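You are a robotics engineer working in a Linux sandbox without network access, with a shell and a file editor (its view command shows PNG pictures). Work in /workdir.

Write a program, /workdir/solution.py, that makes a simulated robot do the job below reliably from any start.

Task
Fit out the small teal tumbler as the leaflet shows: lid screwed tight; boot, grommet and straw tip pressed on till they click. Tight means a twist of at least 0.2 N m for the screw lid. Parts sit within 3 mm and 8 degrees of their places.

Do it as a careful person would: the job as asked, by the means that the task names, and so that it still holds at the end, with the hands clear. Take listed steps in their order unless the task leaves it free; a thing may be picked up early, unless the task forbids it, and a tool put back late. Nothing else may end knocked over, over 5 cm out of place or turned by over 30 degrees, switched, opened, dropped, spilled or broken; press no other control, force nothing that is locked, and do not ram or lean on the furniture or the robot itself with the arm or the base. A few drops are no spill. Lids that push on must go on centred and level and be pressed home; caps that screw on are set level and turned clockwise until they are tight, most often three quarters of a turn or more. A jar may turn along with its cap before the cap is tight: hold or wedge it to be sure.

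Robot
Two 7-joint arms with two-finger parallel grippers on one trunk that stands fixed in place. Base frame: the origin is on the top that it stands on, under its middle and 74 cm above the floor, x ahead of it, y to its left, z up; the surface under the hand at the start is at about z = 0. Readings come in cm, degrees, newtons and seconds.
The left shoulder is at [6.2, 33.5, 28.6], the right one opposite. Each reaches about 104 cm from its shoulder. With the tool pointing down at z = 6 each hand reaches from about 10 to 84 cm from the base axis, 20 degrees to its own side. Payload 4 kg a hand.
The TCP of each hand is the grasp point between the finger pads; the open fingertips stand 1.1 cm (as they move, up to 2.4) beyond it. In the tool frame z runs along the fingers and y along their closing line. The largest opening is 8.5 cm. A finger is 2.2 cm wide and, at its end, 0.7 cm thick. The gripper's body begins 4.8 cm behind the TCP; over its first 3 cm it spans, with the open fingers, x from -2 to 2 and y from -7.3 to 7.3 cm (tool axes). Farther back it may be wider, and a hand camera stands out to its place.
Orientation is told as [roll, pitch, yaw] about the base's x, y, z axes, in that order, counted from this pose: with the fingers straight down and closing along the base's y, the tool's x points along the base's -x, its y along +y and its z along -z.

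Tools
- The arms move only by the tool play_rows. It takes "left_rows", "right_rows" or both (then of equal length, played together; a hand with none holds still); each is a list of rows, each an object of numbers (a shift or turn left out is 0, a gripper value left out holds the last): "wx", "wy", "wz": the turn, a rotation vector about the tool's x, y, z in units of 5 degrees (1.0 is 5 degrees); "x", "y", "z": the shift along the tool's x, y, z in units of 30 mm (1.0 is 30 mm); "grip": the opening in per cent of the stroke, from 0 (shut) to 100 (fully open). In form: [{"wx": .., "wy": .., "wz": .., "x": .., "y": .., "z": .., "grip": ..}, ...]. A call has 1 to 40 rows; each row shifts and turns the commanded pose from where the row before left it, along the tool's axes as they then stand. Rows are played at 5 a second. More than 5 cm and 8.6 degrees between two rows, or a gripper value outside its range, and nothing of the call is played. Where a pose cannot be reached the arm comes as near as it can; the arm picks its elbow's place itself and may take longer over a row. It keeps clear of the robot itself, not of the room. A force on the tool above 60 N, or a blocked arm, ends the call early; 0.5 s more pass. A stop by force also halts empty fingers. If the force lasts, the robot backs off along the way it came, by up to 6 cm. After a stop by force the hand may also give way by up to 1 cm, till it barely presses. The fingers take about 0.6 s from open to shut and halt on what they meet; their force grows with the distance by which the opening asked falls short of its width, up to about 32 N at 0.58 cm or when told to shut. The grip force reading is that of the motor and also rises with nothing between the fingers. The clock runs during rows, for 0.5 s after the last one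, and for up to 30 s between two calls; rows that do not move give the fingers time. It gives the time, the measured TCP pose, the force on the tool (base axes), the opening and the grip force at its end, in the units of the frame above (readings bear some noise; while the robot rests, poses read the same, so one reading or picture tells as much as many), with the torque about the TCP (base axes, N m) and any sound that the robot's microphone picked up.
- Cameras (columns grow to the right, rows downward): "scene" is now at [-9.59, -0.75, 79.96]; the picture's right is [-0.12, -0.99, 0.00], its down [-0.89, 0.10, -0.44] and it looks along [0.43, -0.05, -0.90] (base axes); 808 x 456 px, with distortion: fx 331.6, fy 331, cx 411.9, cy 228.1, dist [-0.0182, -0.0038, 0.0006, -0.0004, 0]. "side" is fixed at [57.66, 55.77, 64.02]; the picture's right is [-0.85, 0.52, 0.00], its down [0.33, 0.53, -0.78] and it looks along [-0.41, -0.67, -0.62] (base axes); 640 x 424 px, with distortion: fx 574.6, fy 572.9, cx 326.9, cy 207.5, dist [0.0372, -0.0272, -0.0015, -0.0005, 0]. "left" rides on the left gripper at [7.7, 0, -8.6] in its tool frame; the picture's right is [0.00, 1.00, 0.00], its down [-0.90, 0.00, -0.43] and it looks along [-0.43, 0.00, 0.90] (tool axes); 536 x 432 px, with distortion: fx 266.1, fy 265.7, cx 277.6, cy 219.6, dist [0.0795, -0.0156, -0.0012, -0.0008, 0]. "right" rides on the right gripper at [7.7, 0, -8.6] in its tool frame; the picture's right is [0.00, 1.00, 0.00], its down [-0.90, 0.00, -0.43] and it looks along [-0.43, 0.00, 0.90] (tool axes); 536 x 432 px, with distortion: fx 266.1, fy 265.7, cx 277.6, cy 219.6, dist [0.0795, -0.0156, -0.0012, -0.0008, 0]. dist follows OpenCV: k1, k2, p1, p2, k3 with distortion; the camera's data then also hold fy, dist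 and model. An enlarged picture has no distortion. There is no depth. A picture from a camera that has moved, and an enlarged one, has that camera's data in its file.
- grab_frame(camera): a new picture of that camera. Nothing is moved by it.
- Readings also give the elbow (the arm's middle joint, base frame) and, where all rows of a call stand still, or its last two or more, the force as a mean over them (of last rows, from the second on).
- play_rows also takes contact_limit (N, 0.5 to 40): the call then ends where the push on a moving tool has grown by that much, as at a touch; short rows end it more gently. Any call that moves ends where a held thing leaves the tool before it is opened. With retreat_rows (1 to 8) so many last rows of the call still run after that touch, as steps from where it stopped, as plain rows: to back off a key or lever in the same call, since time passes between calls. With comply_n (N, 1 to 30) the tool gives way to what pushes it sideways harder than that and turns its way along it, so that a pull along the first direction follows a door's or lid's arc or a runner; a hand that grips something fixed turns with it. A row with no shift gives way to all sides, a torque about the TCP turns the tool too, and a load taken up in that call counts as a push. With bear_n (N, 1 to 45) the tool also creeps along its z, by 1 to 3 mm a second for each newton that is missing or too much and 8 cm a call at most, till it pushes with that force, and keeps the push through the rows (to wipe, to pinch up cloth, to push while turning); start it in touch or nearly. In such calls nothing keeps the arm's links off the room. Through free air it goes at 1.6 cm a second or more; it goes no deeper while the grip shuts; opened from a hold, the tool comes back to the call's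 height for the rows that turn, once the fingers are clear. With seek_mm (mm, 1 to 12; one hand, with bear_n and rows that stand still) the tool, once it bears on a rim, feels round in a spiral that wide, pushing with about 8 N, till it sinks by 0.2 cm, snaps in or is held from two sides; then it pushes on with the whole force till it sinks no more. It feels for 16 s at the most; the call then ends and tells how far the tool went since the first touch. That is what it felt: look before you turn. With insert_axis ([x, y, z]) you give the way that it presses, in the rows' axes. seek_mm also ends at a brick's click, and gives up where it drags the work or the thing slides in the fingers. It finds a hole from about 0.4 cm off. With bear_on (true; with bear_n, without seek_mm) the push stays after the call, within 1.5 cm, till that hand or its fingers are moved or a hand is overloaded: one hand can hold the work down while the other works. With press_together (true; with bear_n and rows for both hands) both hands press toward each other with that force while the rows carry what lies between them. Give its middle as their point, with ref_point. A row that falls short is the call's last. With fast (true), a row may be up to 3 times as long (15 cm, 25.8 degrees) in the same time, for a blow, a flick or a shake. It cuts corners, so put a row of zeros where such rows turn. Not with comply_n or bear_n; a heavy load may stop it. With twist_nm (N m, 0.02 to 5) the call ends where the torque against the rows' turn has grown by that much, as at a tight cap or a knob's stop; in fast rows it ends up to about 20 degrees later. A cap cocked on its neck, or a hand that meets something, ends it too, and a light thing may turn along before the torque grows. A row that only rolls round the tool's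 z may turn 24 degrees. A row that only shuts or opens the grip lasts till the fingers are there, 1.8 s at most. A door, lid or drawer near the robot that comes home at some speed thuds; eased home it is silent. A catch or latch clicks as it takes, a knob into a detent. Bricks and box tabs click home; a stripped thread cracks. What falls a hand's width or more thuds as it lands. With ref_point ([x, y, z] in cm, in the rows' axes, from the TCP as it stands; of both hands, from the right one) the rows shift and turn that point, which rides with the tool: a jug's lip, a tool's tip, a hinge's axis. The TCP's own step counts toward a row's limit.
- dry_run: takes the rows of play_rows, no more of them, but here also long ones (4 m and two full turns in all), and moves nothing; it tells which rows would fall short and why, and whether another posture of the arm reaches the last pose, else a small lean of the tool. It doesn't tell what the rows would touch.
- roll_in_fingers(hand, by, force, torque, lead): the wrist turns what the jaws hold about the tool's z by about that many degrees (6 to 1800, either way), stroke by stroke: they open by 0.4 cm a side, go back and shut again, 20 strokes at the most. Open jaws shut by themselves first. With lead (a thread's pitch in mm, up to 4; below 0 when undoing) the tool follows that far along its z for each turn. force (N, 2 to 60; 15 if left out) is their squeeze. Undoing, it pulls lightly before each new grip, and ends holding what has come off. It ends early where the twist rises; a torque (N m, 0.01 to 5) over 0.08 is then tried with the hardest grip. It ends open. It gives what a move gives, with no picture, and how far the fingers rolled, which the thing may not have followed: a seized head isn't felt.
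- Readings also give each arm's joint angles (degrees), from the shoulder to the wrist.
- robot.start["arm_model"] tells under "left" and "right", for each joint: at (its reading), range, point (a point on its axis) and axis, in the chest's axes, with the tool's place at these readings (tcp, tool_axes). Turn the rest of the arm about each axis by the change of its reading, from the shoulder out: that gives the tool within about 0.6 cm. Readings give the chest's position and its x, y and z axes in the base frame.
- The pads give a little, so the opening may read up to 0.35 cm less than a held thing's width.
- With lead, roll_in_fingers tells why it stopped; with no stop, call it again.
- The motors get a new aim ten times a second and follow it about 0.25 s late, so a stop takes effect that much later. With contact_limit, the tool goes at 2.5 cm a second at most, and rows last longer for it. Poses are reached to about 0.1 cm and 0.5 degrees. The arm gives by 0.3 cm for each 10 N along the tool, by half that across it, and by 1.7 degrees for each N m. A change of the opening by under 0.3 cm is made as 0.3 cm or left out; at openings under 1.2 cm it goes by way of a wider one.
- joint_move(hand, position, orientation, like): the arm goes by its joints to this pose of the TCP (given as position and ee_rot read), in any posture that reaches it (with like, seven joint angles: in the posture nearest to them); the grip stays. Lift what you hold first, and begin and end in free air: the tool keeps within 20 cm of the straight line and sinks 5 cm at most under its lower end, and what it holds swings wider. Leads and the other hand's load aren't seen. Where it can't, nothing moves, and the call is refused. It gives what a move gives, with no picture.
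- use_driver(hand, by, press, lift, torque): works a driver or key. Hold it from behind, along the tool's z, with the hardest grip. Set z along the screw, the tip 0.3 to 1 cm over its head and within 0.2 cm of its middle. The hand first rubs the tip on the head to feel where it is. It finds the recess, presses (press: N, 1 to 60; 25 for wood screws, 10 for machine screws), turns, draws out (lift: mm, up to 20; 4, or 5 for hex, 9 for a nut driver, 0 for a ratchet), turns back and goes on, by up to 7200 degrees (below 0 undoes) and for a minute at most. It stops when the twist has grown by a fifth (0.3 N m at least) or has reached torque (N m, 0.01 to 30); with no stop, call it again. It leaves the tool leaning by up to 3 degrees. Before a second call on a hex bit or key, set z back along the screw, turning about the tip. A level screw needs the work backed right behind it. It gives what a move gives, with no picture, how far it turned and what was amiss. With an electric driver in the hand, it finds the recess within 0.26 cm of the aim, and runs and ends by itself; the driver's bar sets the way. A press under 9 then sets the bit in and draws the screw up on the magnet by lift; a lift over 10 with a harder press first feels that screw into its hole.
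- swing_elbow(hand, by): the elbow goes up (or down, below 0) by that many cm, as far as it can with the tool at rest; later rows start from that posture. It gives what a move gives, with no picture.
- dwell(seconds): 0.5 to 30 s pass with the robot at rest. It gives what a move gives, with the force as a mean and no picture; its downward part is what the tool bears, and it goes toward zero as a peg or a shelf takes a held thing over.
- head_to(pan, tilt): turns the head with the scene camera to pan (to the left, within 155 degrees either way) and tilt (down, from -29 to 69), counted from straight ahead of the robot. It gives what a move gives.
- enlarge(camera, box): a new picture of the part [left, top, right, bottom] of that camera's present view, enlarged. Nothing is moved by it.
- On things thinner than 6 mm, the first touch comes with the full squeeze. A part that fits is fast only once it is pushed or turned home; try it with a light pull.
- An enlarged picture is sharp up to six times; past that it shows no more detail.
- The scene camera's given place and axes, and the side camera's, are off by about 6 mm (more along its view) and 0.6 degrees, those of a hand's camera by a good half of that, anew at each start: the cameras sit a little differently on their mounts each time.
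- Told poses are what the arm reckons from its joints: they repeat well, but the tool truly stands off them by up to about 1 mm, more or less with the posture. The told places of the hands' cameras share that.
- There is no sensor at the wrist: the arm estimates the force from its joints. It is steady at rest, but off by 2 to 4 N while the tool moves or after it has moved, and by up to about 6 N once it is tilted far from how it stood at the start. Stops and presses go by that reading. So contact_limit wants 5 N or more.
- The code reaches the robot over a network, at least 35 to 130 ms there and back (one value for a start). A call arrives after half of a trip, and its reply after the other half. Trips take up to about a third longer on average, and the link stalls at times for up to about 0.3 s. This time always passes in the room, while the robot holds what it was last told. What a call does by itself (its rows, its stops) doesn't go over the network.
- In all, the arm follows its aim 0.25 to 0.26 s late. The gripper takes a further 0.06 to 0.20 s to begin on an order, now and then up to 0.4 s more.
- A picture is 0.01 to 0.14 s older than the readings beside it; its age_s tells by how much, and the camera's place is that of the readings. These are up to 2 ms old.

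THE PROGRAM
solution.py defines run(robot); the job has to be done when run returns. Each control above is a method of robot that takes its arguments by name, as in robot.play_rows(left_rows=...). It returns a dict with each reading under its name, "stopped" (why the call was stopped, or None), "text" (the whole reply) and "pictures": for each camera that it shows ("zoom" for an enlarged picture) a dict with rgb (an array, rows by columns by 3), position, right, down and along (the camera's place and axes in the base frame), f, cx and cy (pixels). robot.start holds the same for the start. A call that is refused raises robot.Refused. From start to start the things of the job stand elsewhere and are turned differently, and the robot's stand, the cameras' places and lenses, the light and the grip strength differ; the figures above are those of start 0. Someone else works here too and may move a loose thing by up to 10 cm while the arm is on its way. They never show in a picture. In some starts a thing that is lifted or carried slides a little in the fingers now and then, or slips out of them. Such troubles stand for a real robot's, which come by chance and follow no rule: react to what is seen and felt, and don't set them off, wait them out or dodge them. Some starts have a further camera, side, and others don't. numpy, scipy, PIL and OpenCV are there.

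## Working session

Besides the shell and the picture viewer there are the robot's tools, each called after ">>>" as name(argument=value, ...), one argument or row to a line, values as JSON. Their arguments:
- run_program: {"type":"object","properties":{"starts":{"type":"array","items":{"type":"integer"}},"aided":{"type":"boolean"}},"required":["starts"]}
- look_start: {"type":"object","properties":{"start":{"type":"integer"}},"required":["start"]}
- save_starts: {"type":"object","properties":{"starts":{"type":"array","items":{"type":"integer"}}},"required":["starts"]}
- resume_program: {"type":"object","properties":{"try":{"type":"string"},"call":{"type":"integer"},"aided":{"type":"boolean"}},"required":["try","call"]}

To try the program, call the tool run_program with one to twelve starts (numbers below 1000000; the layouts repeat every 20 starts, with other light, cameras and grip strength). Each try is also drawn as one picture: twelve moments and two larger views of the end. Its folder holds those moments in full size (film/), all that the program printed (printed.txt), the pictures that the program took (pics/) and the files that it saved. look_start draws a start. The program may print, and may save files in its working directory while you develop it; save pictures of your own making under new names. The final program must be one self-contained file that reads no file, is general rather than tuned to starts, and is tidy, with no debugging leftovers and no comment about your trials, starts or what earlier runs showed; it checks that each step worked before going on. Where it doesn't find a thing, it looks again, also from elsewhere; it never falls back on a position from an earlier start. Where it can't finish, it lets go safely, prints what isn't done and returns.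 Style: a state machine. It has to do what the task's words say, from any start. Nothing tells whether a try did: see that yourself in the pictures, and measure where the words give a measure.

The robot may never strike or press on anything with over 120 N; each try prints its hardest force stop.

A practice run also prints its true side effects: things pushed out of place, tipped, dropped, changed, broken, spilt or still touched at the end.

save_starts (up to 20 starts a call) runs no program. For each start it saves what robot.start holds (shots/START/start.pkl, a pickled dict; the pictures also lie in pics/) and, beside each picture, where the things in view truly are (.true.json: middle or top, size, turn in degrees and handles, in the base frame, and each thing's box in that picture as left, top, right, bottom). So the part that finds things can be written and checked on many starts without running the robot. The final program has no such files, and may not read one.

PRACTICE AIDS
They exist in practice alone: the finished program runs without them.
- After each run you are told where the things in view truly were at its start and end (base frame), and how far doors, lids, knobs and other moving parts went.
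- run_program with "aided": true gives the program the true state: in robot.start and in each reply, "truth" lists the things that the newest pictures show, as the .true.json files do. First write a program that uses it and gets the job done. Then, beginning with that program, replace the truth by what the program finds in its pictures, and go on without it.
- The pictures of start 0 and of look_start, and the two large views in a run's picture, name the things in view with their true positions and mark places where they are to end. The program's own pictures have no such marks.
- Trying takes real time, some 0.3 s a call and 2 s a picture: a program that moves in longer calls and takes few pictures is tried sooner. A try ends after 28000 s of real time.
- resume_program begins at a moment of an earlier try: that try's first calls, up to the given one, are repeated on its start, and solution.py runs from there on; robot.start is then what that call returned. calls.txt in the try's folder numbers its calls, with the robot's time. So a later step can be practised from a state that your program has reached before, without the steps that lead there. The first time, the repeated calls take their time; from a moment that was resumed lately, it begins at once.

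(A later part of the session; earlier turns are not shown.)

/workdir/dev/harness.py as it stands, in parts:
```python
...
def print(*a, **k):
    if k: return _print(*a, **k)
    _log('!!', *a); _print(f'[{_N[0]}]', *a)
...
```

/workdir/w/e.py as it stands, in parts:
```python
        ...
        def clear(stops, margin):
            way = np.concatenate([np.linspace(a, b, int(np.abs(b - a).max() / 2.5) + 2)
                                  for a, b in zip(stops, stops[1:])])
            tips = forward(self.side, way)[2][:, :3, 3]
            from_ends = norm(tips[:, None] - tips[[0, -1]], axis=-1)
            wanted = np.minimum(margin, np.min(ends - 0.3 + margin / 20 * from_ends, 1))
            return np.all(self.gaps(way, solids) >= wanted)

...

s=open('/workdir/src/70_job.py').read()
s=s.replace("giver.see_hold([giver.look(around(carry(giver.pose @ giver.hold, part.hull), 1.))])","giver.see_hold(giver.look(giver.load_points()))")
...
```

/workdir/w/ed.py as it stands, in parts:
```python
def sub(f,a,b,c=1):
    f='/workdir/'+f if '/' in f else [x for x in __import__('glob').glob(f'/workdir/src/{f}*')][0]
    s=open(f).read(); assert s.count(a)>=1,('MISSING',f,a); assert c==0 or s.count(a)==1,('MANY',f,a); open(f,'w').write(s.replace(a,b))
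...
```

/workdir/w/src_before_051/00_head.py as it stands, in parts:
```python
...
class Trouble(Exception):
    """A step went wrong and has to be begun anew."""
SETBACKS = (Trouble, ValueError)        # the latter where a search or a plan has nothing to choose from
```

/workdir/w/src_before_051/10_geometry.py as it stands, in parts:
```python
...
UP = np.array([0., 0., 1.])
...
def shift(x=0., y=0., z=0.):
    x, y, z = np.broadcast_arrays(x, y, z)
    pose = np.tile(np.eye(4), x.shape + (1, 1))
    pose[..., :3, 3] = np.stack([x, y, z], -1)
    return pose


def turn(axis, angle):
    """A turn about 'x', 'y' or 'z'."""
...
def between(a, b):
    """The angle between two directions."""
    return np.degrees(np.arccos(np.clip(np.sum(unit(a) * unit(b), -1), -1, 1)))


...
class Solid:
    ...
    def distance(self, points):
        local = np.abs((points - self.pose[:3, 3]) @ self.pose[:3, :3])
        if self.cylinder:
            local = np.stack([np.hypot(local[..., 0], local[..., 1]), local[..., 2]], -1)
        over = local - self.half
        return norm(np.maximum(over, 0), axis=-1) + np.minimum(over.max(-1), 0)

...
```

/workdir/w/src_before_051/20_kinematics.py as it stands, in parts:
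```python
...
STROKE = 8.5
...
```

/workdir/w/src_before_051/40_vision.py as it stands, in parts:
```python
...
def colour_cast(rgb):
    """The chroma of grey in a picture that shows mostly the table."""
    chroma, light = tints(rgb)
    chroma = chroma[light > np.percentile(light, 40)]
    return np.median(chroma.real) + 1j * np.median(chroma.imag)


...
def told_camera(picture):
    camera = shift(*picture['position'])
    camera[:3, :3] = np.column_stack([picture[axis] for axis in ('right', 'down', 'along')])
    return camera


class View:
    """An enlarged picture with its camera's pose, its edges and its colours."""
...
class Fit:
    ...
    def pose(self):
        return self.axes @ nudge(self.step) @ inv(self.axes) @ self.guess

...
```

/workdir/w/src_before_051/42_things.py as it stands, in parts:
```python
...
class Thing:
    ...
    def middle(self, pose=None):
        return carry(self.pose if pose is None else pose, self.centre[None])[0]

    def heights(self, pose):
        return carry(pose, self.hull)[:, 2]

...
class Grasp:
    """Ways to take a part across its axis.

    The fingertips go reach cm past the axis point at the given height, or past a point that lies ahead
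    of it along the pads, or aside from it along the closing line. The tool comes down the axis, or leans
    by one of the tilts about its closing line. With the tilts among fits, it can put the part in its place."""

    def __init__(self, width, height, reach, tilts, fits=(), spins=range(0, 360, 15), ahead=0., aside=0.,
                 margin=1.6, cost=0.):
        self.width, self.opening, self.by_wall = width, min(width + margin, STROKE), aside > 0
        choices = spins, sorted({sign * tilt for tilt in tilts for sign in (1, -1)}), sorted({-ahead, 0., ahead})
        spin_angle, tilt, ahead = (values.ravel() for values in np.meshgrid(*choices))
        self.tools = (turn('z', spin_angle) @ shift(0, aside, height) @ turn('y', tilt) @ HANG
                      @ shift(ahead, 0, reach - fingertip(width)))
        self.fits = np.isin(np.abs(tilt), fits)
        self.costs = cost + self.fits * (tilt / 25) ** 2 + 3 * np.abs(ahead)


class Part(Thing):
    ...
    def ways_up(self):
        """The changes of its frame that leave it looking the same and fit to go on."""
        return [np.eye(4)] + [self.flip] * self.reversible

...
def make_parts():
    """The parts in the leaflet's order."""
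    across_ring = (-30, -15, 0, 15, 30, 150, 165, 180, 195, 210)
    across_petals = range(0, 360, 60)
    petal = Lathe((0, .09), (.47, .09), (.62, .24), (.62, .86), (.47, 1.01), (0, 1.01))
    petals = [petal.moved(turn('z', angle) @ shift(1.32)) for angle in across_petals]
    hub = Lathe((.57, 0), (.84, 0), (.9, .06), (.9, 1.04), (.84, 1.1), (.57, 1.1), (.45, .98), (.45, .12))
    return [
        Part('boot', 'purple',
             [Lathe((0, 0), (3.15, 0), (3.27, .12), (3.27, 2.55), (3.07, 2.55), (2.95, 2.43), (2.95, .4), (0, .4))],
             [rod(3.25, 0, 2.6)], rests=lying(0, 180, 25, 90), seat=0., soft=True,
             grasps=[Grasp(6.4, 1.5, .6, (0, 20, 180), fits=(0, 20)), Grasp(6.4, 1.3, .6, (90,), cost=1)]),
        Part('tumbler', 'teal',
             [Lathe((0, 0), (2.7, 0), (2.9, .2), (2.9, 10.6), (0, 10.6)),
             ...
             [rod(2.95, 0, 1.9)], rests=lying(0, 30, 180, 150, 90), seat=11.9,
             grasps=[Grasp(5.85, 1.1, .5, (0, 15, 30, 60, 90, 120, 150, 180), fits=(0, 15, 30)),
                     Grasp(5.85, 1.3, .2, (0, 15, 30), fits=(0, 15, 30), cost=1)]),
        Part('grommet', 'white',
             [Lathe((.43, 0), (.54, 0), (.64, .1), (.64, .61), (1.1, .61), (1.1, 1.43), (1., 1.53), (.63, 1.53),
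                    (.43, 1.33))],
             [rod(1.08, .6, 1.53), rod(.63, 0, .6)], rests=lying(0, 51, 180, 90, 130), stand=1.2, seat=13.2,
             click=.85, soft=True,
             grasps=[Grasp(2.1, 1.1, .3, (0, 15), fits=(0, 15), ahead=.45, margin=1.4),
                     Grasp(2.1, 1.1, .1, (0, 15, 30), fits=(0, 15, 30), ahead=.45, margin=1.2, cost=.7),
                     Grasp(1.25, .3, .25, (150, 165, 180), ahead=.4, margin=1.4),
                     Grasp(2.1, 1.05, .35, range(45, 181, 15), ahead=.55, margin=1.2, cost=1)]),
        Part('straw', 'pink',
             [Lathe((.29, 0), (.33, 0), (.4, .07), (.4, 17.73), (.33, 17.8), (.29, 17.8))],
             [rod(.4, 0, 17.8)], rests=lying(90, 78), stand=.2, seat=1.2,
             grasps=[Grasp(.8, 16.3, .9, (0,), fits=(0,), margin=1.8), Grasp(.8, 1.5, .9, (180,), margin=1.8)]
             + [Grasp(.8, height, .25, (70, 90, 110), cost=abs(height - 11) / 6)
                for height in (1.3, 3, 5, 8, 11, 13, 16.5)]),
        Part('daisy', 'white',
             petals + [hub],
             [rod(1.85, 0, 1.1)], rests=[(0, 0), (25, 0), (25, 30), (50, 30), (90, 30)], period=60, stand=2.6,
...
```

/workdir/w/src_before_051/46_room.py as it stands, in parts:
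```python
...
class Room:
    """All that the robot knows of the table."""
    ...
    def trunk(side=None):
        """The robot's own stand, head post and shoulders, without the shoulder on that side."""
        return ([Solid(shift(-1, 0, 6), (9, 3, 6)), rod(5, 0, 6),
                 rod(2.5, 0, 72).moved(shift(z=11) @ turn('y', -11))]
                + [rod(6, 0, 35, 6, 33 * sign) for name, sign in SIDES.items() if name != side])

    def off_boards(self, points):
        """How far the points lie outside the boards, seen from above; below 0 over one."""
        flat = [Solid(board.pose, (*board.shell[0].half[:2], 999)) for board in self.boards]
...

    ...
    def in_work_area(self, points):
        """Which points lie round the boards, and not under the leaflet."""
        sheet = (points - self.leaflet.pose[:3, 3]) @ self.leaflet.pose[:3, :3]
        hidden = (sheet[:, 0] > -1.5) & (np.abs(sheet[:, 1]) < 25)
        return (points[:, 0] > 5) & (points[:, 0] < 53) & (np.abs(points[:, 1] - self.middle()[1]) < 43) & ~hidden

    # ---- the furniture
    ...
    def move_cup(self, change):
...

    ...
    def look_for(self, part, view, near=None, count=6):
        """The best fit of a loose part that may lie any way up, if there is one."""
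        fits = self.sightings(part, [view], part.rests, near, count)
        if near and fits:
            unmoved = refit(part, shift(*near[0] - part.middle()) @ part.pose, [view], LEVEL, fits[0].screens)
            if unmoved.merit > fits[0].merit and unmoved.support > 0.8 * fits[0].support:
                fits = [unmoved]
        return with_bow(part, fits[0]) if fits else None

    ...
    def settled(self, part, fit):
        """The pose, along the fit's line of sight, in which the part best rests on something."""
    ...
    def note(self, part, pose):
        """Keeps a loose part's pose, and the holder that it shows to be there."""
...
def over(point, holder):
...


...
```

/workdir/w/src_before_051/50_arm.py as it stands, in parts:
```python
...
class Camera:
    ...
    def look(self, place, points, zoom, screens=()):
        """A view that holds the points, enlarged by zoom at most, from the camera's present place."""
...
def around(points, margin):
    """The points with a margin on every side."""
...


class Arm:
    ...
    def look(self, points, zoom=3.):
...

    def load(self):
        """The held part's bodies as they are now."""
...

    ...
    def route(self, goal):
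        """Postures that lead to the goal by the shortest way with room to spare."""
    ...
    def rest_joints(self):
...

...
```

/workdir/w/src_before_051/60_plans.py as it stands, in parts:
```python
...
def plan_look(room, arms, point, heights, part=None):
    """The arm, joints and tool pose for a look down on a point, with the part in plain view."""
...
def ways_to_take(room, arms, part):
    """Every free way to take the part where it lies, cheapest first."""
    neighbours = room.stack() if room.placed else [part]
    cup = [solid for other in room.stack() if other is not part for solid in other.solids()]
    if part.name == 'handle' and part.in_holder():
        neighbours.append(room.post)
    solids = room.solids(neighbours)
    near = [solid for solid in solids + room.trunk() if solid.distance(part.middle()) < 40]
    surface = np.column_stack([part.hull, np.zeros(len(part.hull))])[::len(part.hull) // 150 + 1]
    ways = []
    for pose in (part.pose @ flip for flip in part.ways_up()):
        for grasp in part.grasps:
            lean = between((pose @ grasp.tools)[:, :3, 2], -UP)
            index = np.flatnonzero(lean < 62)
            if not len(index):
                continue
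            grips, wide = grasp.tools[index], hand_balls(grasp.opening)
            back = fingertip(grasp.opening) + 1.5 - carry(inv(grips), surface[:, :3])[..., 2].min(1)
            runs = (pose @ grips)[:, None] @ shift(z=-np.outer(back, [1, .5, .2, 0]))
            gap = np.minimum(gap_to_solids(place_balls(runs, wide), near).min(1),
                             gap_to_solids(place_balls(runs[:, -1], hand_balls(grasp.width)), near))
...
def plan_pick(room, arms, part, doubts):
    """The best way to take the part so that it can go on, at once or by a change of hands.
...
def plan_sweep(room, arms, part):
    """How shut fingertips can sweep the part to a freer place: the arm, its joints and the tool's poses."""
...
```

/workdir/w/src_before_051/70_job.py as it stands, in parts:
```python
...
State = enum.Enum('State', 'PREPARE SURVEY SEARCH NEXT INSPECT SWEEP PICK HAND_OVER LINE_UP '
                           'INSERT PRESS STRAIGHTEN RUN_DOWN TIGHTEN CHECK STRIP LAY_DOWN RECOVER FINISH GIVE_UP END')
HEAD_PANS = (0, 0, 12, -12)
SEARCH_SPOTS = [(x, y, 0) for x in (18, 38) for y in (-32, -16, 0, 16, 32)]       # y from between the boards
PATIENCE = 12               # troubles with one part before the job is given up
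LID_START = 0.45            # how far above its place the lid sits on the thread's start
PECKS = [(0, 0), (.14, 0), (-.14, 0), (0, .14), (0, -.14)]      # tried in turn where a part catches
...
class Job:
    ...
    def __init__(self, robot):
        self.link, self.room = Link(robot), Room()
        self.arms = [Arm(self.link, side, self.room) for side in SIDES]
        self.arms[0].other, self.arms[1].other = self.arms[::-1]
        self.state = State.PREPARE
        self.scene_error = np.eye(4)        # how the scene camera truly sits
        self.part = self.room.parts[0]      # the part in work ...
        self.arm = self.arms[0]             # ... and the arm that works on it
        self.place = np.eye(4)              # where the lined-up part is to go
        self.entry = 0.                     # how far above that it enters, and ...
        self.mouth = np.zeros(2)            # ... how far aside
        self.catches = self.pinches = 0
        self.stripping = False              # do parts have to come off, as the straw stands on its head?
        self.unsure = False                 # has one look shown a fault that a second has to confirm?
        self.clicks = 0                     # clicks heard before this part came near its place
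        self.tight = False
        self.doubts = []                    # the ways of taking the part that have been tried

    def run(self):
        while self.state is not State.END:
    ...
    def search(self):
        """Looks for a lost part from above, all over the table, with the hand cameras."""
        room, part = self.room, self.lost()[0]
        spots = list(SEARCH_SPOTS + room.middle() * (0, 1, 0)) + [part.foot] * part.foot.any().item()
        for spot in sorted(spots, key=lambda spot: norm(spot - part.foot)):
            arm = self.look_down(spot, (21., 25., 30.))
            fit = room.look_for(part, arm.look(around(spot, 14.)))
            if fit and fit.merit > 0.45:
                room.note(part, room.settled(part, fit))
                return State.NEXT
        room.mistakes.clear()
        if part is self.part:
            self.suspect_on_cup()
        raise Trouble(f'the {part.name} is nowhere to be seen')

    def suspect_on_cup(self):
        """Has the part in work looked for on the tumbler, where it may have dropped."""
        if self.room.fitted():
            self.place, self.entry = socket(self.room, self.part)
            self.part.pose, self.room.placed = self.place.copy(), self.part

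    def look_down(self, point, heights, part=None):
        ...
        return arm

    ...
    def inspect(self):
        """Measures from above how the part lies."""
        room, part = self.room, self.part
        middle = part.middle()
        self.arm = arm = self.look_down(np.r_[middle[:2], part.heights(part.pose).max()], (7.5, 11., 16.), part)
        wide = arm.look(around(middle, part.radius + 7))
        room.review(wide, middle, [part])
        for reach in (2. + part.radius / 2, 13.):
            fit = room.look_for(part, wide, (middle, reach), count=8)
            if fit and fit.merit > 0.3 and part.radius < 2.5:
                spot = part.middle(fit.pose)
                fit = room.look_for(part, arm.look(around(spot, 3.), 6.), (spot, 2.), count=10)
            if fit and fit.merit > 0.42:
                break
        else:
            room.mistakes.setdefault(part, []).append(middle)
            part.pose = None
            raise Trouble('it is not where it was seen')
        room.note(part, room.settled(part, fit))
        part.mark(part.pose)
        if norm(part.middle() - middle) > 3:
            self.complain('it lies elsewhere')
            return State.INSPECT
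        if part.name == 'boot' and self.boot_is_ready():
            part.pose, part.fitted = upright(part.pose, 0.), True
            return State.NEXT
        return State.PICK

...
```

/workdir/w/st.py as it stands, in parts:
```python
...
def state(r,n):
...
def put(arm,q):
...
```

```bash
cd /workdir; cat w/st.py w/vw.py | head -70; cat src/40_vision.py | sed -n 1,125p
```

```text
import glob,pickle,io,time,sys,numpy as np
for _f in sorted(glob.glob('/workdir/src/[0-7]*.py')): exec(compile(open(_f).read(),_f,'exec'))
np.set_printoptions(legacy="1.25",precision=2,suppress=True,linewidth=200)
def state(r,n):
    f=sorted(glob.glob(f'/workdir/runs/{r}*/state_{n:04d}_*.pkl'),key=__import__('os').path.getmtime)[-1]
    start={f'{s}_{k}':[0,0,0] for s in SIDES for k in('position','ee_rot')}
    job=Job(SimpleNamespace(start=start)); objs=[job, job.link, job.room, *job.arms, *job.room.fixtures, *job.room.parts]
    class U(pickle.Unpickler):
        def persistent_load(self,k):
            if isinstance(k,int): return objs[k]
            return globals()[k[1]] if k[0]=='c' else State[k[1]] if k[0]=='s' else job.room.parts[k[1]].grasps[min(k[2],len(job.room.parts[k[1]].grasps)-1)]
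    for o,d in zip(objs,U(open(f,'rb')).load()[1]): vars(o).update(d)
    return job
def put(arm,q):
    T=forward(arm.side,q)[2]; R=arm.link.readings; s=arm.side
    R[s+'_joint angles']=q; R[s+'_position']=T[:3,3]; R[s+'_ee_rot']=Rotation.from_matrix((T@HANG)[:3,:3]).as_euler('xyz',degrees=True); arm.aim=T
import glob,pickle,sys,os,json,cv2,numpy as np
for _f in sorted(glob.glob('/workdir/src/[0-6]*.py')): exec(compile(open(_f).read(),_f,'exec'))
np.set_printoptions(precision=2,suppress=True,linewidth=200)
NAME=dict(boot='silicone boot',tumbler='small teal tumbler',handle='ring handle',seal='seal ring',lid='screw lid',grommet='straw grommet',straw='drinking straw',daisy='daisy topper',tip='straw tip')
def rundir(r): return sorted(glob.glob(f'/workdir/runs/{r}*'))[0]
def load(r,n):
    d=rundir(r); ids=sorted(int(x[-8:-4]) for x in glob.glob(d+'/view_*.pkl'))
    pics=sorted(glob.glob(d+'/pics/*_zoom.png'),key=lambda s:int(os.path.basename(s).split('_')[0]))
    D=pickle.load(open(f'{d}/view_{n:04d}.pkl','rb')); rgb=cv2.imread(pics[ids.index(n)-len(ids)])[...,::-1]
    scr=[b for p,o,h in D['tools'].values() for b in moved(finger_blocks(o),p)] if D['camera'][2,3]<70 else []
    v=View(dict(rgb=rgb,f=D['f'],cx=D['middle'][0],cy=D['middle'][1]),D['camera'],D['cast'],scr); v.im=rgb[...,::-1].copy(); v.k=0
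    room=Room()
    for i,t in enumerate(room.fixtures+room.parts): t.pose=D['poses'][t.name+str(i)*(t.name=='board')]
    for p in room.parts: p.fitted=p.name in D.get('fitted',())
    return v,room,D
def draw(v,bodies,screens=()):
    P,px,_,w=v.outline(bodies,5/v.scale(bodies[0].pose[:3,3])); s=v.shows(P,list(screens))
    for q in px[s]: cv2.circle(v.im,(int(round(q[0])),int(round(q[1]))),1,((0,0,255),(0,255,0),(255,80,0),(0,220,255))[v.k%4],-1)
    v.k+=1
def show(vs,cols=3,W=480):
    ims=[getattr(v,'im',v) for v in vs]; ims=[cv2.resize(i,(W,int(i.shape[0]*W/i.shape[1])),interpolation=cv2.INTER_AREA) for i in ims]
    H=max(i.shape[0] for i in ims); ims=[np.pad(i,((0,H-i.shape[0]),(0,0),(0,0))) for i in ims]
    while len(ims)%cols: ims.append(ims[0]*0)
    cv2.imwrite('/workdir/w/m.png',np.vstack([np.hstack(ims[k:k+cols]) for k in range(0,len(ims),cols)]))
def err(part,pose,D):
    t=D['truth'].get(NAME[part.name])
    return f"{part.name} err {part.middle(pose)-t['centre']} tilt {between(pose[:3,2],UP):.0f}/{t['tilt']}" if t else f'{part.name} {part.middle(pose)}'
# --------------------------------------------------------------------------- seeing

BINS = 12       # of the edges' directions
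HUES = {'purple': (43., 45., 0.06), 'teal': (148., 36., 0.15), 'pink': (0., 36., 0.12),     # hue, its play, and ...
        'yellow': (-80., 36., 0.15), 'wood': (-58., 36., 0.08)}                             # ... the least saturation


def tints(rgb):
    """The chroma (as complex numbers) and the brightness of a picture, on a log scale."""
    r, g, b = np.moveaxis(np.log(cv2.GaussianBlur(np.asarray(rgb, np.float32), (0, 0), 1.) + 12), -1, 0)
    return (r - g) / 1.414 + 1j * (2 * b - r - g) / 2.449, (r + g + b) / 3


def colour_cast(rgb):
    """The chroma of grey in a picture that shows mostly the table."""
    chroma, light = tints(rgb)
    chroma = chroma[light > np.percentile(light, 40)]
    return np.median(chroma.real) + 1j * np.median(chroma.imag)


def sector(normals):
    """The bins of edges with these normals."""
    return np.round(azimuth(normals) / 180 * BINS).astype(int) % BINS


def told_camera(picture):
    camera = shift(*picture['position'])
    camera[:3, :3] = np.column_stack([picture[axis] for axis in ('right', 'down', 'along')])
    return camera


class View:
    """An enlarged picture with its camera's pose, its edges and its colours."""

    def __init__(self, picture, camera, cast=0., screens=()):
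        self.rgb = np.asarray(picture['rgb'], np.float32)
        self.camera = camera
        self.focal, self.middle = picture['f'], np.array([picture['cx'], picture['cy']])
        self.size = np.array(self.rgb.shape[1::-1])
        self.screens = list(screens)        # bodies that stand in the way
        chroma, light = tints(self.rgb)
        self.chroma, self.light = chroma - cast, light - np.percentile(light, 80)
        self._find_edges()

    @property
    def eye(self):
        return self.camera[:3, 3]

    def _find_edges(self):
        smooth = cv2.GaussianBlur(np.log(self.rgb + 40), (0, 0), 1.2)
        gx, gy = (cv2.Sobel(smooth, -1, dx, 1 - dx) / 8 for dx in (1, 0))
        xx, yy, xy = (cv2.GaussianBlur((a * b).mean(2), (0, 0), 0.7)
                      for a, b in ((gx, gx), (gy, gy), (gx, gy)))
        strength = np.sqrt((xx + yy + np.hypot(xx - yy, 2 * xy)) / 2)
        angle = np.arctan2(2 * xy, xx - yy) / 2
        v, u = np.indices(angle.shape, np.float32)
        before, after = (cv2.remap(strength, u + k * np.cos(angle), v + k * np.sin(angle),
                                   cv2.INTER_LINEAR, borderMode=cv2.BORDER_REPLICATE) for k in (-1, 1))
        crest = (strength >= before) & (strength > after)
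        crest &= strength > max(3.2 * np.median(strength), 0.005)
        _, label, stats, _ = cv2.connectedComponentsWithStats(crest.astype(np.uint8))
        crest &= stats[label, cv2.CC_STAT_AREA] >= 10
        crest[:2, :2] = True
        offset = ((before - after) / np.minimum(before - 2 * strength + after, -1e-9) / 2)[crest].clip(-1, 1)
        across = np.column_stack([np.cos(angle[crest]), np.sin(angle[crest])])
        self.edge_pixels = np.column_stack([u[crest], v[crest]]) + offset[:, None] * across
        self.edge_tree = cKDTree(self._keys(self.edge_pixels, across))
        blank = np.ones((BINS,) + crest.shape, np.uint8)
        blank[:, crest] = np.abs(wrap(angle[crest] / np.pi * BINS - np.arange(BINS)[:, None], BINS)) > 1.1
        self.edge_distance = np.stack([cv2.distanceTransform(layer, cv2.DIST_L2, 3) for layer in blank])

    @staticmethod
    def _keys(pixels, across):
        double = 2 * np.arctan2(across[:, 1], across[:, 0])
        return np.column_stack([pixels, 4 * np.cos(double), 4 * np.sin(double)])

    def project(self, points):
        local = (points - self.eye) @ self.camera[:3, :3]
        return self.middle + self.focal * local[..., :2] / np.maximum(local[..., 2:], 1e-3)

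    def rays(self, pixels):
        slopes = (np.asarray(pixels, float) - self.middle) / self.focal
        return np.concatenate([slopes, np.ones_like(slopes[..., :1])], -1) @ self.camera[:3, :3].T

    def at_height(self, pixels, z):
        rays = self.rays(pixels)
        return self.eye + rays * (z - self.eye[2]) / rays[..., 2:]

    def scale(self, point):
        """Pixels for each cm at that point."""
        return self.focal / max((point - self.eye) @ self.camera[:3, 2], 1.)

    def inside(self, pixels):
        return np.all((pixels > 3) & (pixels < self.size - 4), -1)

    def likeness(self, colour):
        """How much each pixel looks like that colour, from 0 to 1."""
        if colour == 'dark':
            return np.clip(-self.light / 0.3, 0, 1)
        if colour == 'white':
            return np.clip(self.light / 0.3 + 2.4, 0, 1) * np.clip(3 - np.abs(self.chroma) / 0.06, 0, 1)
        hue, play, least = HUES[colour]
        chroma = self.chroma * np.exp(-1j * np.radians(hue))
        return np.clip((chroma.real - np.abs(chroma.imag) / np.tan(np.radians(play))) / least, 0, 1)

    def outline(self, bodies, spacing):
        """The edges that the bodies turn to the camera: points, pixels, the pixels' normals, weights."""
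        rows = np.concatenate([body.outline(self.eye, spacing) for body in bodies])
        rows = rows[in_sight(rows[:, :3] + 0.02 * rows[:, 6:9], self.eye, bodies)]
        pixels = self.project(rows[:, :3])
        along = unit(self.project(rows[:, :3] + 0.01 * rows[:, 3:6]) - pixels)
        return rows[:, :3], pixels, along[:, ::-1] * [1, -1], rows[:, 9]

    def shows(self, points, screens):
        seen = self.inside(self.project(points))
        seen[seen] = in_sight(points[seen] + 0.05 * unit(self.eye - points[seen]), self.eye, self.screens + screens)
        return seen

    def flow(self, points, axes):
        """How the points' pixels move with a small shift and turn about the given axes."""
        lever = points - axes[:3, 3]
        moves = [np.broadcast_to(a, points.shape) for a in axes[:3, :3].T]
        moves += [np.cross(a, lever) for a in axes[:3, :3].T]
        here = self.project(points)
        return np.stack([(self.project(points + 1e-3 * m) - here) / 1e-3 for m in moves], -1)
```

```bash
cd /workdir; cat > w/s535.py <<'E'
exec(open('w/st.py').read())
import json
job=state('051_start535',308); room=job.room
room.move_cup(shift(-.15,-.55))
Room.in_work_area=lambda self,p: (p[:,0]>-14)&(p[:,0]<53)&(np.abs(p[:,1])<50)&~((((p-self.leaflet.pose[:3,3])@self.leaflet.pose[:3,:3])[:,0]>-1.5)&(np.abs(p[:,1])<25))
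d='runs/050_start535'
calls=[int(l.split()[0]) for l in open(d+'/calls.txt') if 'enlarge' in l]
pics=sorted(glob.glob(d+'/pics/*_zoom.png'),key=lambda f:int(f.split('/')[-1].split('_')[0]))
g=room.named['grommet']; g.pose=None
for c,p in zip(calls,pics):
    j=json.load(open(p[:-3]+'json'))
    if c<340 or c>620 or not 23<j['position'][2]<42: continue
    j['rgb']=cv2.imread(p)[...,::-1]
    v=View(j,told_camera(j),colour_cast(j['rgb'])); t=time.time()
    f=room.look_for(g,v)
    print(c,j['position'],f'{j["f"]:.0f}',f and f'{f.merit:.2f} sc {f.score:.2f} sup {f.support:.0f} {g.middle(f.pose)} {between(f.pose[:3,2],UP):.0f}',f'{time.time()-t:.1f}')
E
python3 w/s535.py; sed -n 125,219p src/40_vision.py
```

```text
343 [12.68, 0.29, 29.63] 463 0.60 sc 0.61 sup 25 [ -3.34 -12.79   0.87] 52 6.1
347 [24.63, 3.83, 29.68] 539 0.33 sc 0.34 sup 20 [26.41 -2.66  1.08] 90 5.7
351 [21.87, -9.37, 29.67] 541 0.47 sc 0.49 sup 20 [20.51 -9.18  1.08] 90 6.7
356 [24.67, 12.14, 29.61] 539 0.28 sc 0.43 sup 22 [20.79 12.83  1.06] 94 5.6
360 [24.69, -15.94, 25.23] 540 0.27 sc 0.27 sup 18 [  6.16 -23.19   1.01] 90 6.5
368 [41.94, -6.65, 29.53] 535 0.35 sc 0.35 sup 16 [31.01 -0.36  0.93] 51 5.9
371 [44.75, -19.8, 29.55] 539 0.27 sc 0.29 sup 27 [ 37.2  -20.45   2.88] 93 8.3
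375 [38.06, 8.33, 29.58] 465 0.41 sc 0.46 sup 16 [27.14  8.8   1.11] 90 10.8
380 [38.1, -24.33, 29.65] 463 0.39 sc 0.41 sup 18 [ 44.7  -19.87   1.11] 82 5.8
386 [24.53, 28.19, 29.63] 534 0.42 sc 0.45 sup 15 [21.27 26.45  1.11] 90 8.3
391 [44.66, 28.02, 29.55] 539 0.29 sc 0.29 sup 18 [41.48 30.32  2.87] 90 7.0
418 [12.68, 0.3, 29.66] 463 0.58 sc 0.59 sup 24 [ -3.35 -12.76   0.86] 51 4.9
422 [24.72, 3.8, 29.63] 539 0.31 sc 0.32 sup 22 [26.45 -2.11  1.15] 90 5.9
426 [24.66, -12.21, 29.69] 541 0.28 sc 0.29 sup 18 [21.13 -8.3   2.88] 87 6.8
432 [21.9, 9.28, 29.56] 537 0.43 sc 0.43 sup 15 [21.7  12.46  1.05] 86 4.9
438 [33.89, -42.45, 24.07] 468 0.36 sc 0.45 sup 22 [ 21.19 -25.98   2.71] 53 6.2
467 [12.73, -15.02, 29.55] 463 0.44 sc 0.45 sup 15 [29.84 -0.55  0.94] 51 7.4
470 [18.02, -7.75, 29.56] 465 0.32 sc 0.34 sup 16 [28.04 -8.59  1.14] 90 7.4
477 [11.4, -12.23, 29.61] 539 0.25 sc 0.28 sup 16 [21.17 -9.52  2.92] 90 6.5
483 [10.38, 15.91, 29.51] 463 0.46 sc 0.46 sup 16 [28.67 34.05  0.95] 57 7.1
506 [20.43, -7.26, 29.53] 463 0.35 sc 0.42 sup 21 [24.7  -8.91  1.16] 89 7.5
515 [14.19, -6.75, 29.65] 541 0.38 sc 0.46 sup 26 [26.5  -8.66  1.06] 90 5.9
519 [10.38, -16.07, 29.62] 465 0.33 sc 0.33 sup 15 [  6.33 -24.41   1.09] 89 7.0
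525 [11.43, 12.12, 29.51] 537 0.33 sc 0.33 sup 16 [21.24 27.28  2.88] 90 4.9
531 [33.84, -21.68, 24.1] 468 0.52 sc 0.52 sup 13 [  7.68 -35.29   1.19] 90 6.2
552 [16.55, -0.73, 29.62] 539 0.42 sc 0.46 sup 21 [-0.6  -4.48  1.1 ] 90 5.3
557 [11.35, 3.73, 29.65] 539 0.60 sc 0.60 sup 25 [ 4.15 -2.15  1.13] 92 5.4
566 [11.41, -19.91, 29.52] 535 0.32 sc 0.32 sup 21 [19.8  -1.02  1.08] 94 7.0
576 [11.38, 19.72, 29.64] 537 0.34 sc 0.38 sup 17 [22.61  5.92  0.92] 85 5.2
580 [14.18, -13.54, 24.12] 512 0.46 sc 0.46 sup 17 [  8.33 -44.29   1.11] 90 4.9
588 [31.45, 3.75, 29.52] 539 0.45 sc 0.51 sup 20 [29.99  4.32  1.11] 92 5.7
591 [34.23, -9.4, 29.53] 537 0.41 sc 0.42 sup 29 [29.96 -8.88  2.96] 90 6.9
601 [31.37, 19.82, 29.62] 539 0.21 sc 0.41 sup 11 [28.5  13.17  2.89] 90 6.9
606 [44.66, -28.21, 29.63] 537 0.35 sc 0.35 sup 19 [ 36.71 -28.73   2.85] 90 4.3
612 [28.49, 47.8, 23.94] 465 0.55 sc 0.55 sup 15 [ 0.04 22.85  1.13] 90 5.6
        return np.stack([(self.project(points + 1e-3 * m) - here) / 1e-3 for m in moves], -1)

    def lookup(self, image, pixels, *layer):
        u, v = ((pixels[..., k] + 0.5).clip(0, self.size[k] - 1).astype(int) for k in (0, 1))
        return image[(*layer, v, u)]


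class Fit:
    """Fits the pose of bodies (a list, or a list for each view) to the edges in some views.

    The pose may leave its first guess by shifts along, and turns about, the given axes;
    slack holds the likely size of each (three in cm, three in degrees)."""

    def __init__(self, bodies, guess, views, axes, slack, screens=()):
        self.bodies, self.guess, self.views, self.axes = bodies, guess, views, axes
        self.screens = list(screens)
        self.slack = np.maximum(np.r_[slack[:3], np.radians(slack[3:])], 1e-5)
        self.step = np.zeros(6)
        self.score = 0.         # the share of the visible outline that lies on edges
        self.shown = 0.         # the share of the outline that is visible
        self.support = 0        # how much of the pictures' edges it explains

    @property
    def pose(self):
        return self.axes @ nudge(self.step) @ inv(self.axes) @ self.guess

    def bodies_in(self, view):
        return moved(self.bodies[view] if isinstance(self.bodies, dict) else self.bodies, self.pose)

    def _outlines(self, spacing):
        axes = self.axes @ shift(*self.step[:3])
        outlines, self.shown = [], 0.
        for view in self.views:
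            outline = view.outline(self.bodies_in(view), spacing / view.scale(axes[:3, 3]))
            seen = view.shows(outline[0], self.screens)
            if seen.any():
                points, pixels, across, weight = (values[seen] for values in outline)
                rarity = (np.bincount(sector(across))[sector(across)] + 4.) ** -0.75    # short edges count, too
                outlines.append((view, pixels, across, weight * rarity / rarity.mean(), view.flow(points, axes)))
                self.shown = max(self.shown, seen.mean())
        return outlines

    def search(self, tries=3000):
        """Looks for the best pose anywhere within the slack, from coarse to fine."""
        chance = np.random.default_rng(0)
        outlines = self._outlines(7.)
        if not outlines:
            return self
        reach = np.sqrt(np.mean(np.concatenate([np.sum(o[4] ** 2, 1) for o in outlines]), 0))
        blur = np.clip(np.max(reach * self.slack) / 9, 2.5, 9.)
        steps = chance.uniform(-2, 2, (tries, 6)) * self.slack - self.step
        steps[0] = 0
        while True:
            score = 0
            for view, pixels, across, weight, flow in outlines:
                some = np.argsort(chance.random(len(weight)) / weight)[:160]
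                distance = view.lookup(view.edge_distance, pixels[some] + np.tensordot(steps, flow[some], (1, 2)),
                                       sector(across[some]))
                score = score + np.average(np.exp(-0.5 * (distance / blur) ** 2), 1, weight[some]) / len(outlines)
            score -= 0.004 * np.sum(((self.step + steps) / self.slack) ** 2, 1)
            best = steps[np.argsort(-score)[:40]]
            if blur < 1.3:
                self.step = self.step + best[0]
                return self
            spread = np.minimum(blur / np.maximum(reach, 1e-6), self.slack / 2)
            steps = np.concatenate([best, (best[:, None] + chance.normal(size=(40, 20, 6)) * spread).reshape(-1, 6)])
            blur *= 0.7

    def polish(self):
        """Draws the outline onto the nearest edges, and scores how much of it lies on one."""
        for tolerance in (3., 2., 1.2):
            outlines = self._outlines(5.)
            if not outlines:
                return self
            change = np.zeros(6)
            for _ in range(4):
                normal, pull = np.diag(self.slack ** -2), -(self.step + change) / self.slack ** 2
                found = total = self.support = 0
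                for view, pixels, across, weight, flow in outlines:
                    here = pixels + flow @ change
                    distance, index = view.edge_tree.query(view._keys(here, across))
                    miss = np.sum((view.edge_pixels[index] - here) * across, 1)
                    trust = weight * np.exp(-0.5 * (distance / (1.5 * tolerance)) ** 2 - 0.5 * (miss / tolerance) ** 2)
                    slope = np.einsum('ni,nij->nj', across, flow)
                    normal += slope.T @ (slope * trust[:, None]) / 4
                    pull += slope.T @ (miss * trust) / 4
                    met = (distance < 3) & (np.abs(miss) < 1.8)
                    found, total = found + weight @ met, total + weight.sum()
                    self.support += len(np.unique(view.edge_pixels[index[met]] // 5 @ [1, 1000]))
                change += np.linalg.solve(normal, pull)
            self.step = self.step + change
        self.score = found / (total + 5)
        return self
```

```bash
cd /workdir; awk '$1>28 && $1<175' runs/050_start513/calls.txt | awk '{printf "%s:%s ", $1,substr($4,1,1)}'; echo; python3 w/zp.py 5 300 050_start513 28 160 s; for d in runs/03[79]* runs/04[189]* runs/05*; do c=$(grep -h "catches" $d/printed.txt | sed 's/^\[[0-9]*\] //; s/:.*//' | tr '\n' ' '); [ -n "$c" ] && echo "${d#runs/} $c"; done
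```

```text
29:j 30:j 31:p 32:e 33:j 34:j 35:p 36:e 37:j 38:j 39:j 40:j 41:p 42:j 43:j 44:j 45:e 46:p 47:p 48:p 49:p 50:e 51:j 52:j 53:j 54:p 55:j 56:j 57:e 58:p 59:p 60:p 61:p 62:p 63:j 64:j 65:j 66:j 67:j 68:j 69:j 70:p 71:e 72:p 73:e 74:p 75:p 76:p 77:p 78:p 79:p 80:j 81:p 82:e 83:p 84:e 85:p 86:p 87:p 88:p 89:p 90:p 91:j 92:j 93:p 94:e 95:p 96:e 97:p 98:p 99:p 100:p 101:p 102:p 103:j 104:p 105:e 106:p 107:e 108:p 109:p 110:p 111:p 112:p 113:p 114:j 115:p 116:e 117:p 118:e 119:p 120:p 121:p 122:p 123:p 124:p 125:j 126:j 127:p 128:p 129:p 130:p 131:j 132:j 133:j 134:j 135:j 136:j 137:p 138:e 139:p 140:j 141:j 142:e 143:p 144:p 145:p 146:p 147:j 148:j 149:p 150:e 151:p 152:e 153:p 154:p 155:p 156:p 157:p 158:p 159:p 160:p 161:p 162:p 163:p 164:p 165:p 166:p 167:p 168:p 169:p 170:p 171:p 172:p 173:p 174:p 
20
037_start403 daisy 
037_start404 lid 
037_start405 daisy daisy daisy daisy 
037_start408 lid lid lid lid lid 
037_start409 tumbler daisy 
037_start410 daisy 
037_start411 lid lid grommet 
039_start412 straw 
039_start419 tumbler lid lid 
039_start428 grommet grommet grommet grommet grommet grommet grommet grommet grommet grommet 
041_start435 lid lid 
048_start495 seal seal lid 
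050_start512 lid 
050_start513 tumbler tumbler tumbler tumbler tumbler 
050_start531 lid 
051_start531 tumbler seal seal 
```

View /workdir/w/m.png

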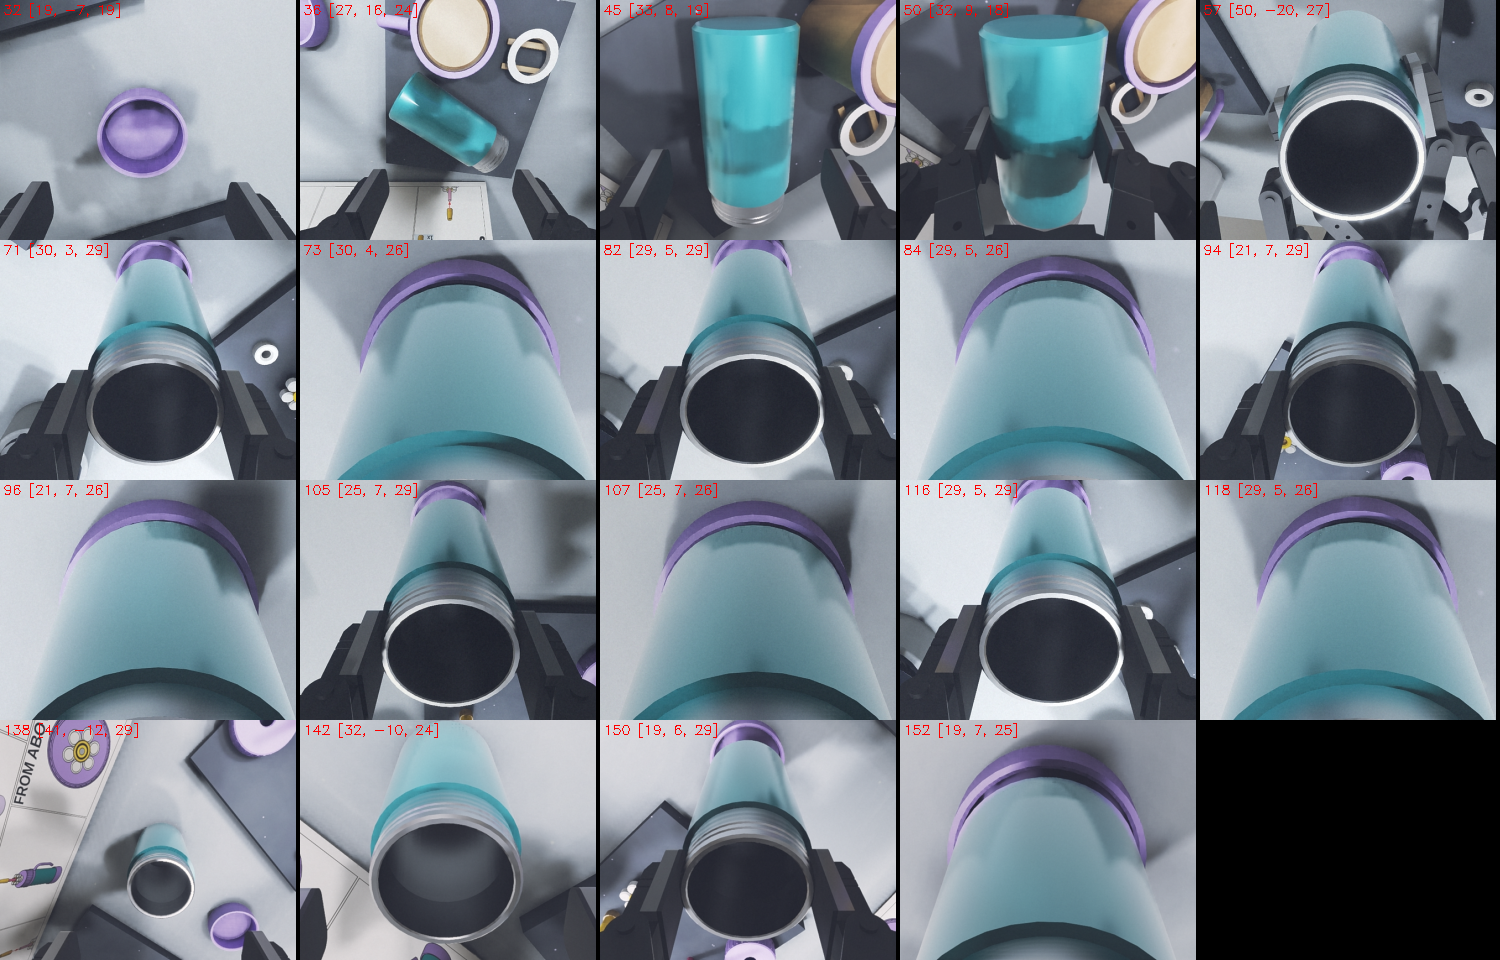

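```bash
cd /workdir; cat w/ed.py; python3 - <<'E'
exec(open('w/ed.py').read())
sub('42','''    by one of the tilts about its closing line. With the tilts among fits, it can put the part in its place."""
''','''    by one of the tilts about its closing line. With the tilts among fits, it can put the part in its place.
    From a grasp that flattens the part, the other hand cannot take it over."""
''')
sub('42','''                 margin=1.6, cost=0.):
        self.width, self.opening, self.by_wall = width, min(width + margin, STROKE), aside > 0
''','''                 margin=1.6, cost=0., flattens=False):
        self.width, self.opening = width, min(width + margin, STROKE)
        self.by_wall, self.flattens = aside > 0, flattens
''')
sub('42','''             grasps=[Grasp(2.1, 1.1, .3, (0, 15), fits=(0, 15), ahead=.45, margin=1.4),
                     Grasp(2.1, 1.1, .1, (0, 15, 30), fits=(0, 15, 30), ahead=.45, margin=1.2, cost=.7),
                     Grasp(1.25, .3, .25, (150, 165, 180), ahead=.4, margin=1.4),
                     Grasp(2.1, 1.05, .35, range(45, 181, 15), ahead=.55, margin=1.2, cost=1)]),
''','''             grasps=[flange(1.1, .35, (0, 15), fits=(0, 15), ahead=.45, margin=1.4),
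                     flange(1.1, .1, (0, 15, 30), fits=(0, 15, 30), ahead=.45, margin=1.2, cost=2.5),
                     Grasp(1.25, .3, .25, (150, 165, 180), ahead=.4, margin=1.4),
                     flange(1.05, .35, range(45, 181, 15), ahead=.55, margin=1.2, cost=1)]),
''')
sub('42','''    across_petals = range(0, 360, 60)
''','''    across_petals = range(0, 360, 60)
    flange = functools.partial(Grasp, 2.1, flattens=True)
''')
sub('60','''    ways = []
    for flip in part.ways_up():
        for grasp in (grasp for grasp in part.grasps if grasp.fits.any()):
''','''    ways = []
    for flip in () if held_by.flattens else part.ways_up():
        for grasp in (grasp for grasp in part.grasps if grasp.fits.any()):
''')
sub('46','''        """Which points lie round the boards, and not under the leaflet."""
        sheet = (points - self.leaflet.pose[:3, 3]) @ self.leaflet.pose[:3, :3]
        hidden = (sheet[:, 0] > -1.5) & (np.abs(sheet[:, 1]) < 25)
        return (points[:, 0] > 5) & (points[:, 0] < 53) & (np.abs(points[:, 1] - self.middle()[1]) < 43) & ~hidden
''','''        """Which points lie round the boards and the robot, and neither in the robot nor under the leaflet."""
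        sheet = (points - self.leaflet.pose[:3, 3]) @ self.leaflet.pose[:3, :3]
        hidden = (sheet[:, 0] > -1.5) & (np.abs(sheet[:, 1]) < 25)
        hidden |= np.any([solid.distance(points) < -0.5 for solid in self.trunk()], 0)
        return (np.abs(points[:, 0] - 20) < 33) & (np.abs(points[:, 1] - self.middle()[1]) < 45) & ~hidden
''')
sub('46','''        if near and fits:
''','''        if near and fits and part.pose is not None:
''')
sub('70','''SEARCH_SPOTS = [(x, y, 0) for x in (18, 38) for y in (-32, -16, 0, 16, 32)]       # y from between the boards
PATIENCE = 12  ''','''SEARCH_SPOTS = [(x, y, 0) for x in (18, 38) for y in (-32, -16, 0, 16, 32)]       # y from between the boards
NOOKS = [(0, -16, 0), (0, 16, 0)]                                               # beside the robot's stand
PATIENCE = 24  ''')
sub('70','''        self.doubts = []                    # the ways of taking the part that have been tried
''','''        self.doubts = []                    # the ways of taking the part that have been tried
        self.spots = []                     # where a search has yet to look
''')
a=open('src/70_job.py').read()
i=a.index('        spots = list(SEARCH_SPOTS'); j=a.index('        room.mistakes.clear()')
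a=a[:i]+'''        if not self.spots:
            spots = [*SEARCH_SPOTS + room.middle() * (0, 1, 0), *np.array(NOOKS)] + [part.foot] * int(part.foot.any())
            self.spots = sorted(spots, key=lambda spot: norm(spot - part.foot))
        while self.spots:
            spot = self.spots.pop(0)
            arm = self.look_down(spot, (21., 25., 30.))
            fit = self.sight(arm, part, arm.look(around(spot, 14.)))
            if fit:
                room.note(part, room.settled(part, fit))
                return State.NEXT
'''+a[j:]
i=a.index('        for reach in (2. + part.radius / 2, 13.):'); j=a.index('        room.note(part, room.settled(part, fit))\n        part.mark')
a=a[:i]+'''        fit = self.sight(arm, part, wide, (middle, 2 + part.radius / 2)) or self.sight(arm, part, wide, (middle, 13.))
        if not fit:
            room.mistakes.setdefault(part, []).append(middle)
            part.pose = None
            raise Trouble('it is not where it was seen')
        self.spots = []
'''+a[j:]
a=a.replace('''    def suspect_on_cup(self):''','''    def sight(self, arm, part, view, near=None):
        """The part's fit in the hand camera's view, if it is there. An enlarged view has to bear out a small one."""
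        fit = self.room.look_for(part, view, near, count=8)
        if fit and fit.merit > 0.3 and part.radius < 2.5:
            spot = part.middle(fit.pose)
            fit = self.room.look_for(part, arm.look(around(spot, 3.), 6.), (spot, 2.), count=10)
        return fit if fit and fit.merit > 0.42 else None

    def suspect_on_cup(self):''')
open('src/70_job.py','w').write(a)
E
cat > w/reach.py <<'E'
exec(open('w/st.py').read())
job=state('051_start535',308); room=job.room; g=room.named['grommet']
for a in job.arms: put(a,a.rest_joints())
for spot in NOOKS+[(-6,-14,0),(-6,14,0)]:
    try: a,q,t=plan_look(room,job.arms,np.array(spot,float),(21.,25.,30.)); print(spot,a.side,t[:3,3],t[:3,2]); print(len(a.route(q)))
    except Trouble as e: print(spot,e)
rng=np.random.default_rng(int(sys.argv[1]))
for x in (-10,-5,0,4,8,12,16):
    row=''
    for y in range(-44,1,4) if sys.argv[1]=='0' else range(0,45,4):
        p=turn('z',rng.uniform(0,360))@turn('y',rng.choice([51,51,180])); p=shift(x,y,-g.heights(p).min())@p; g.pose=p
        if min(s.distance(g.middle()) for s in room.trunk())<.5 or room.off_boards(g.middle())<1.2: row+='   #'; continue
        try:
            a,q,t=plan_look(room,job.arms,np.r_[g.middle()[:2],1.8],(7.5,11.,16.),g); a.route(q); s='l'
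        except SETBACKS: s='-'
        w=plan_pick(room,job.arms,g,[])
        if w:
            try: w.arm.route(w.joints); s+=w.arm.side[0].upper()
            except SETBACKS: s+='?'
        else:
            try: plan_sweep(room,job.arms,g); s+='s'
            except SETBACKS: s+='-'
        row+='  '+s
    print(f'{x:4d}',row,flush=True)
E
(timeout 560 python3 w/reach.py 0 > w/r0.txt 2>&1 & timeout 560 python3 w/reach.py 1 > w/r1.txt 2>&1; wait); cat w/r0.txt w/r1.txt
```

```text
def sub(f,a,b,c=1):
    f='/workdir/'+f if '/' in f else [x for x in __import__('glob').glob(f'/workdir/src/{f}*')][0]
    s=open(f).read(); assert s.count(a)>=1,('MISSING',f,a); assert c==0 or s.count(a)==1,('MANY',f,a); open(f,'w').write(s.replace(a,b))
def cut(f,a,b,new):
    import glob; f=glob.glob(f'/workdir/src/{f}*')[0]; s=open(f).read(); i=s.index(a); j=s.index(b,i) if b else len(s); open(f,'w').write(s[:i]+new+s[j:])
(0, -16, 0) right [  0. -16.  21.] [ 0.  0. -1.]
1
(0, 16, 0) left [ 0. 16. 21.] [ 0.  0. -1.]
1
(-6, -14, 0) right [ -6. -14.  21.] [ 0.  0. -1.]
2
(-6, 14, 0) left [-6. 14. 21.] [ 0.  0. -1.]
2
 -10   -R  -R  -?  -?  -?  -?  -L  -L  -?  -L   #   #
  -5   -?  -R  -R  -?  -?  -?  -?  -L  -L  -L  --   #
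   0   -R  -R  -s   #  -s  -?  lL  -?  -L  -L   #   #
   4   -R  -s   #   #   #  lL  lL  l?  lL  lL  l-   #
   8   -R  ls   #   #   #  lL  lL  lL  l?  lL  lL   #
  12   lR  lR  lR   #  lL  lL  lL  lL  lL  lL  lR  lR
  16   lL  lL  lL  lL  lL  l-  lL  lL  lL  lR  lR  lR
(0, -16, 0) right [  0. -16.  21.] [ 0.  0. -1.]
1
(0, 16, 0) left [ 0. 16. 21.] [ 0.  0. -1.]
1
(-6, -14, 0) right [ -6. -14.  21.] [ 0.  0. -1.]
2
(-6, 14, 0) left [-6. 14. 21.] [ 0.  0. -1.]
2
 -10    #  -?  -?  -?  -R  -L  -?  -?  -?  -?  -?  l?
  -5    #   #  -R  -R  -R  -R  -?  -?  -?  -?  -?  -?
   0    #   #  -R  -R  -R  -L  -R  -R   #  -s  -?  -?
   4    #  --  -R  lR  lR  lL  lR   #   #   #  -s  -L
   8    #  ls  lL  lR  lL  lR  lR   #   #   #  -L  ls
  12   lL  lL  lL  lR  lR  lR  lL  lR  ls  ls  lL  lL
  16   lL  lR  lL  lL  lR  lR  lR  lR  lL  lR  lR  lR
```

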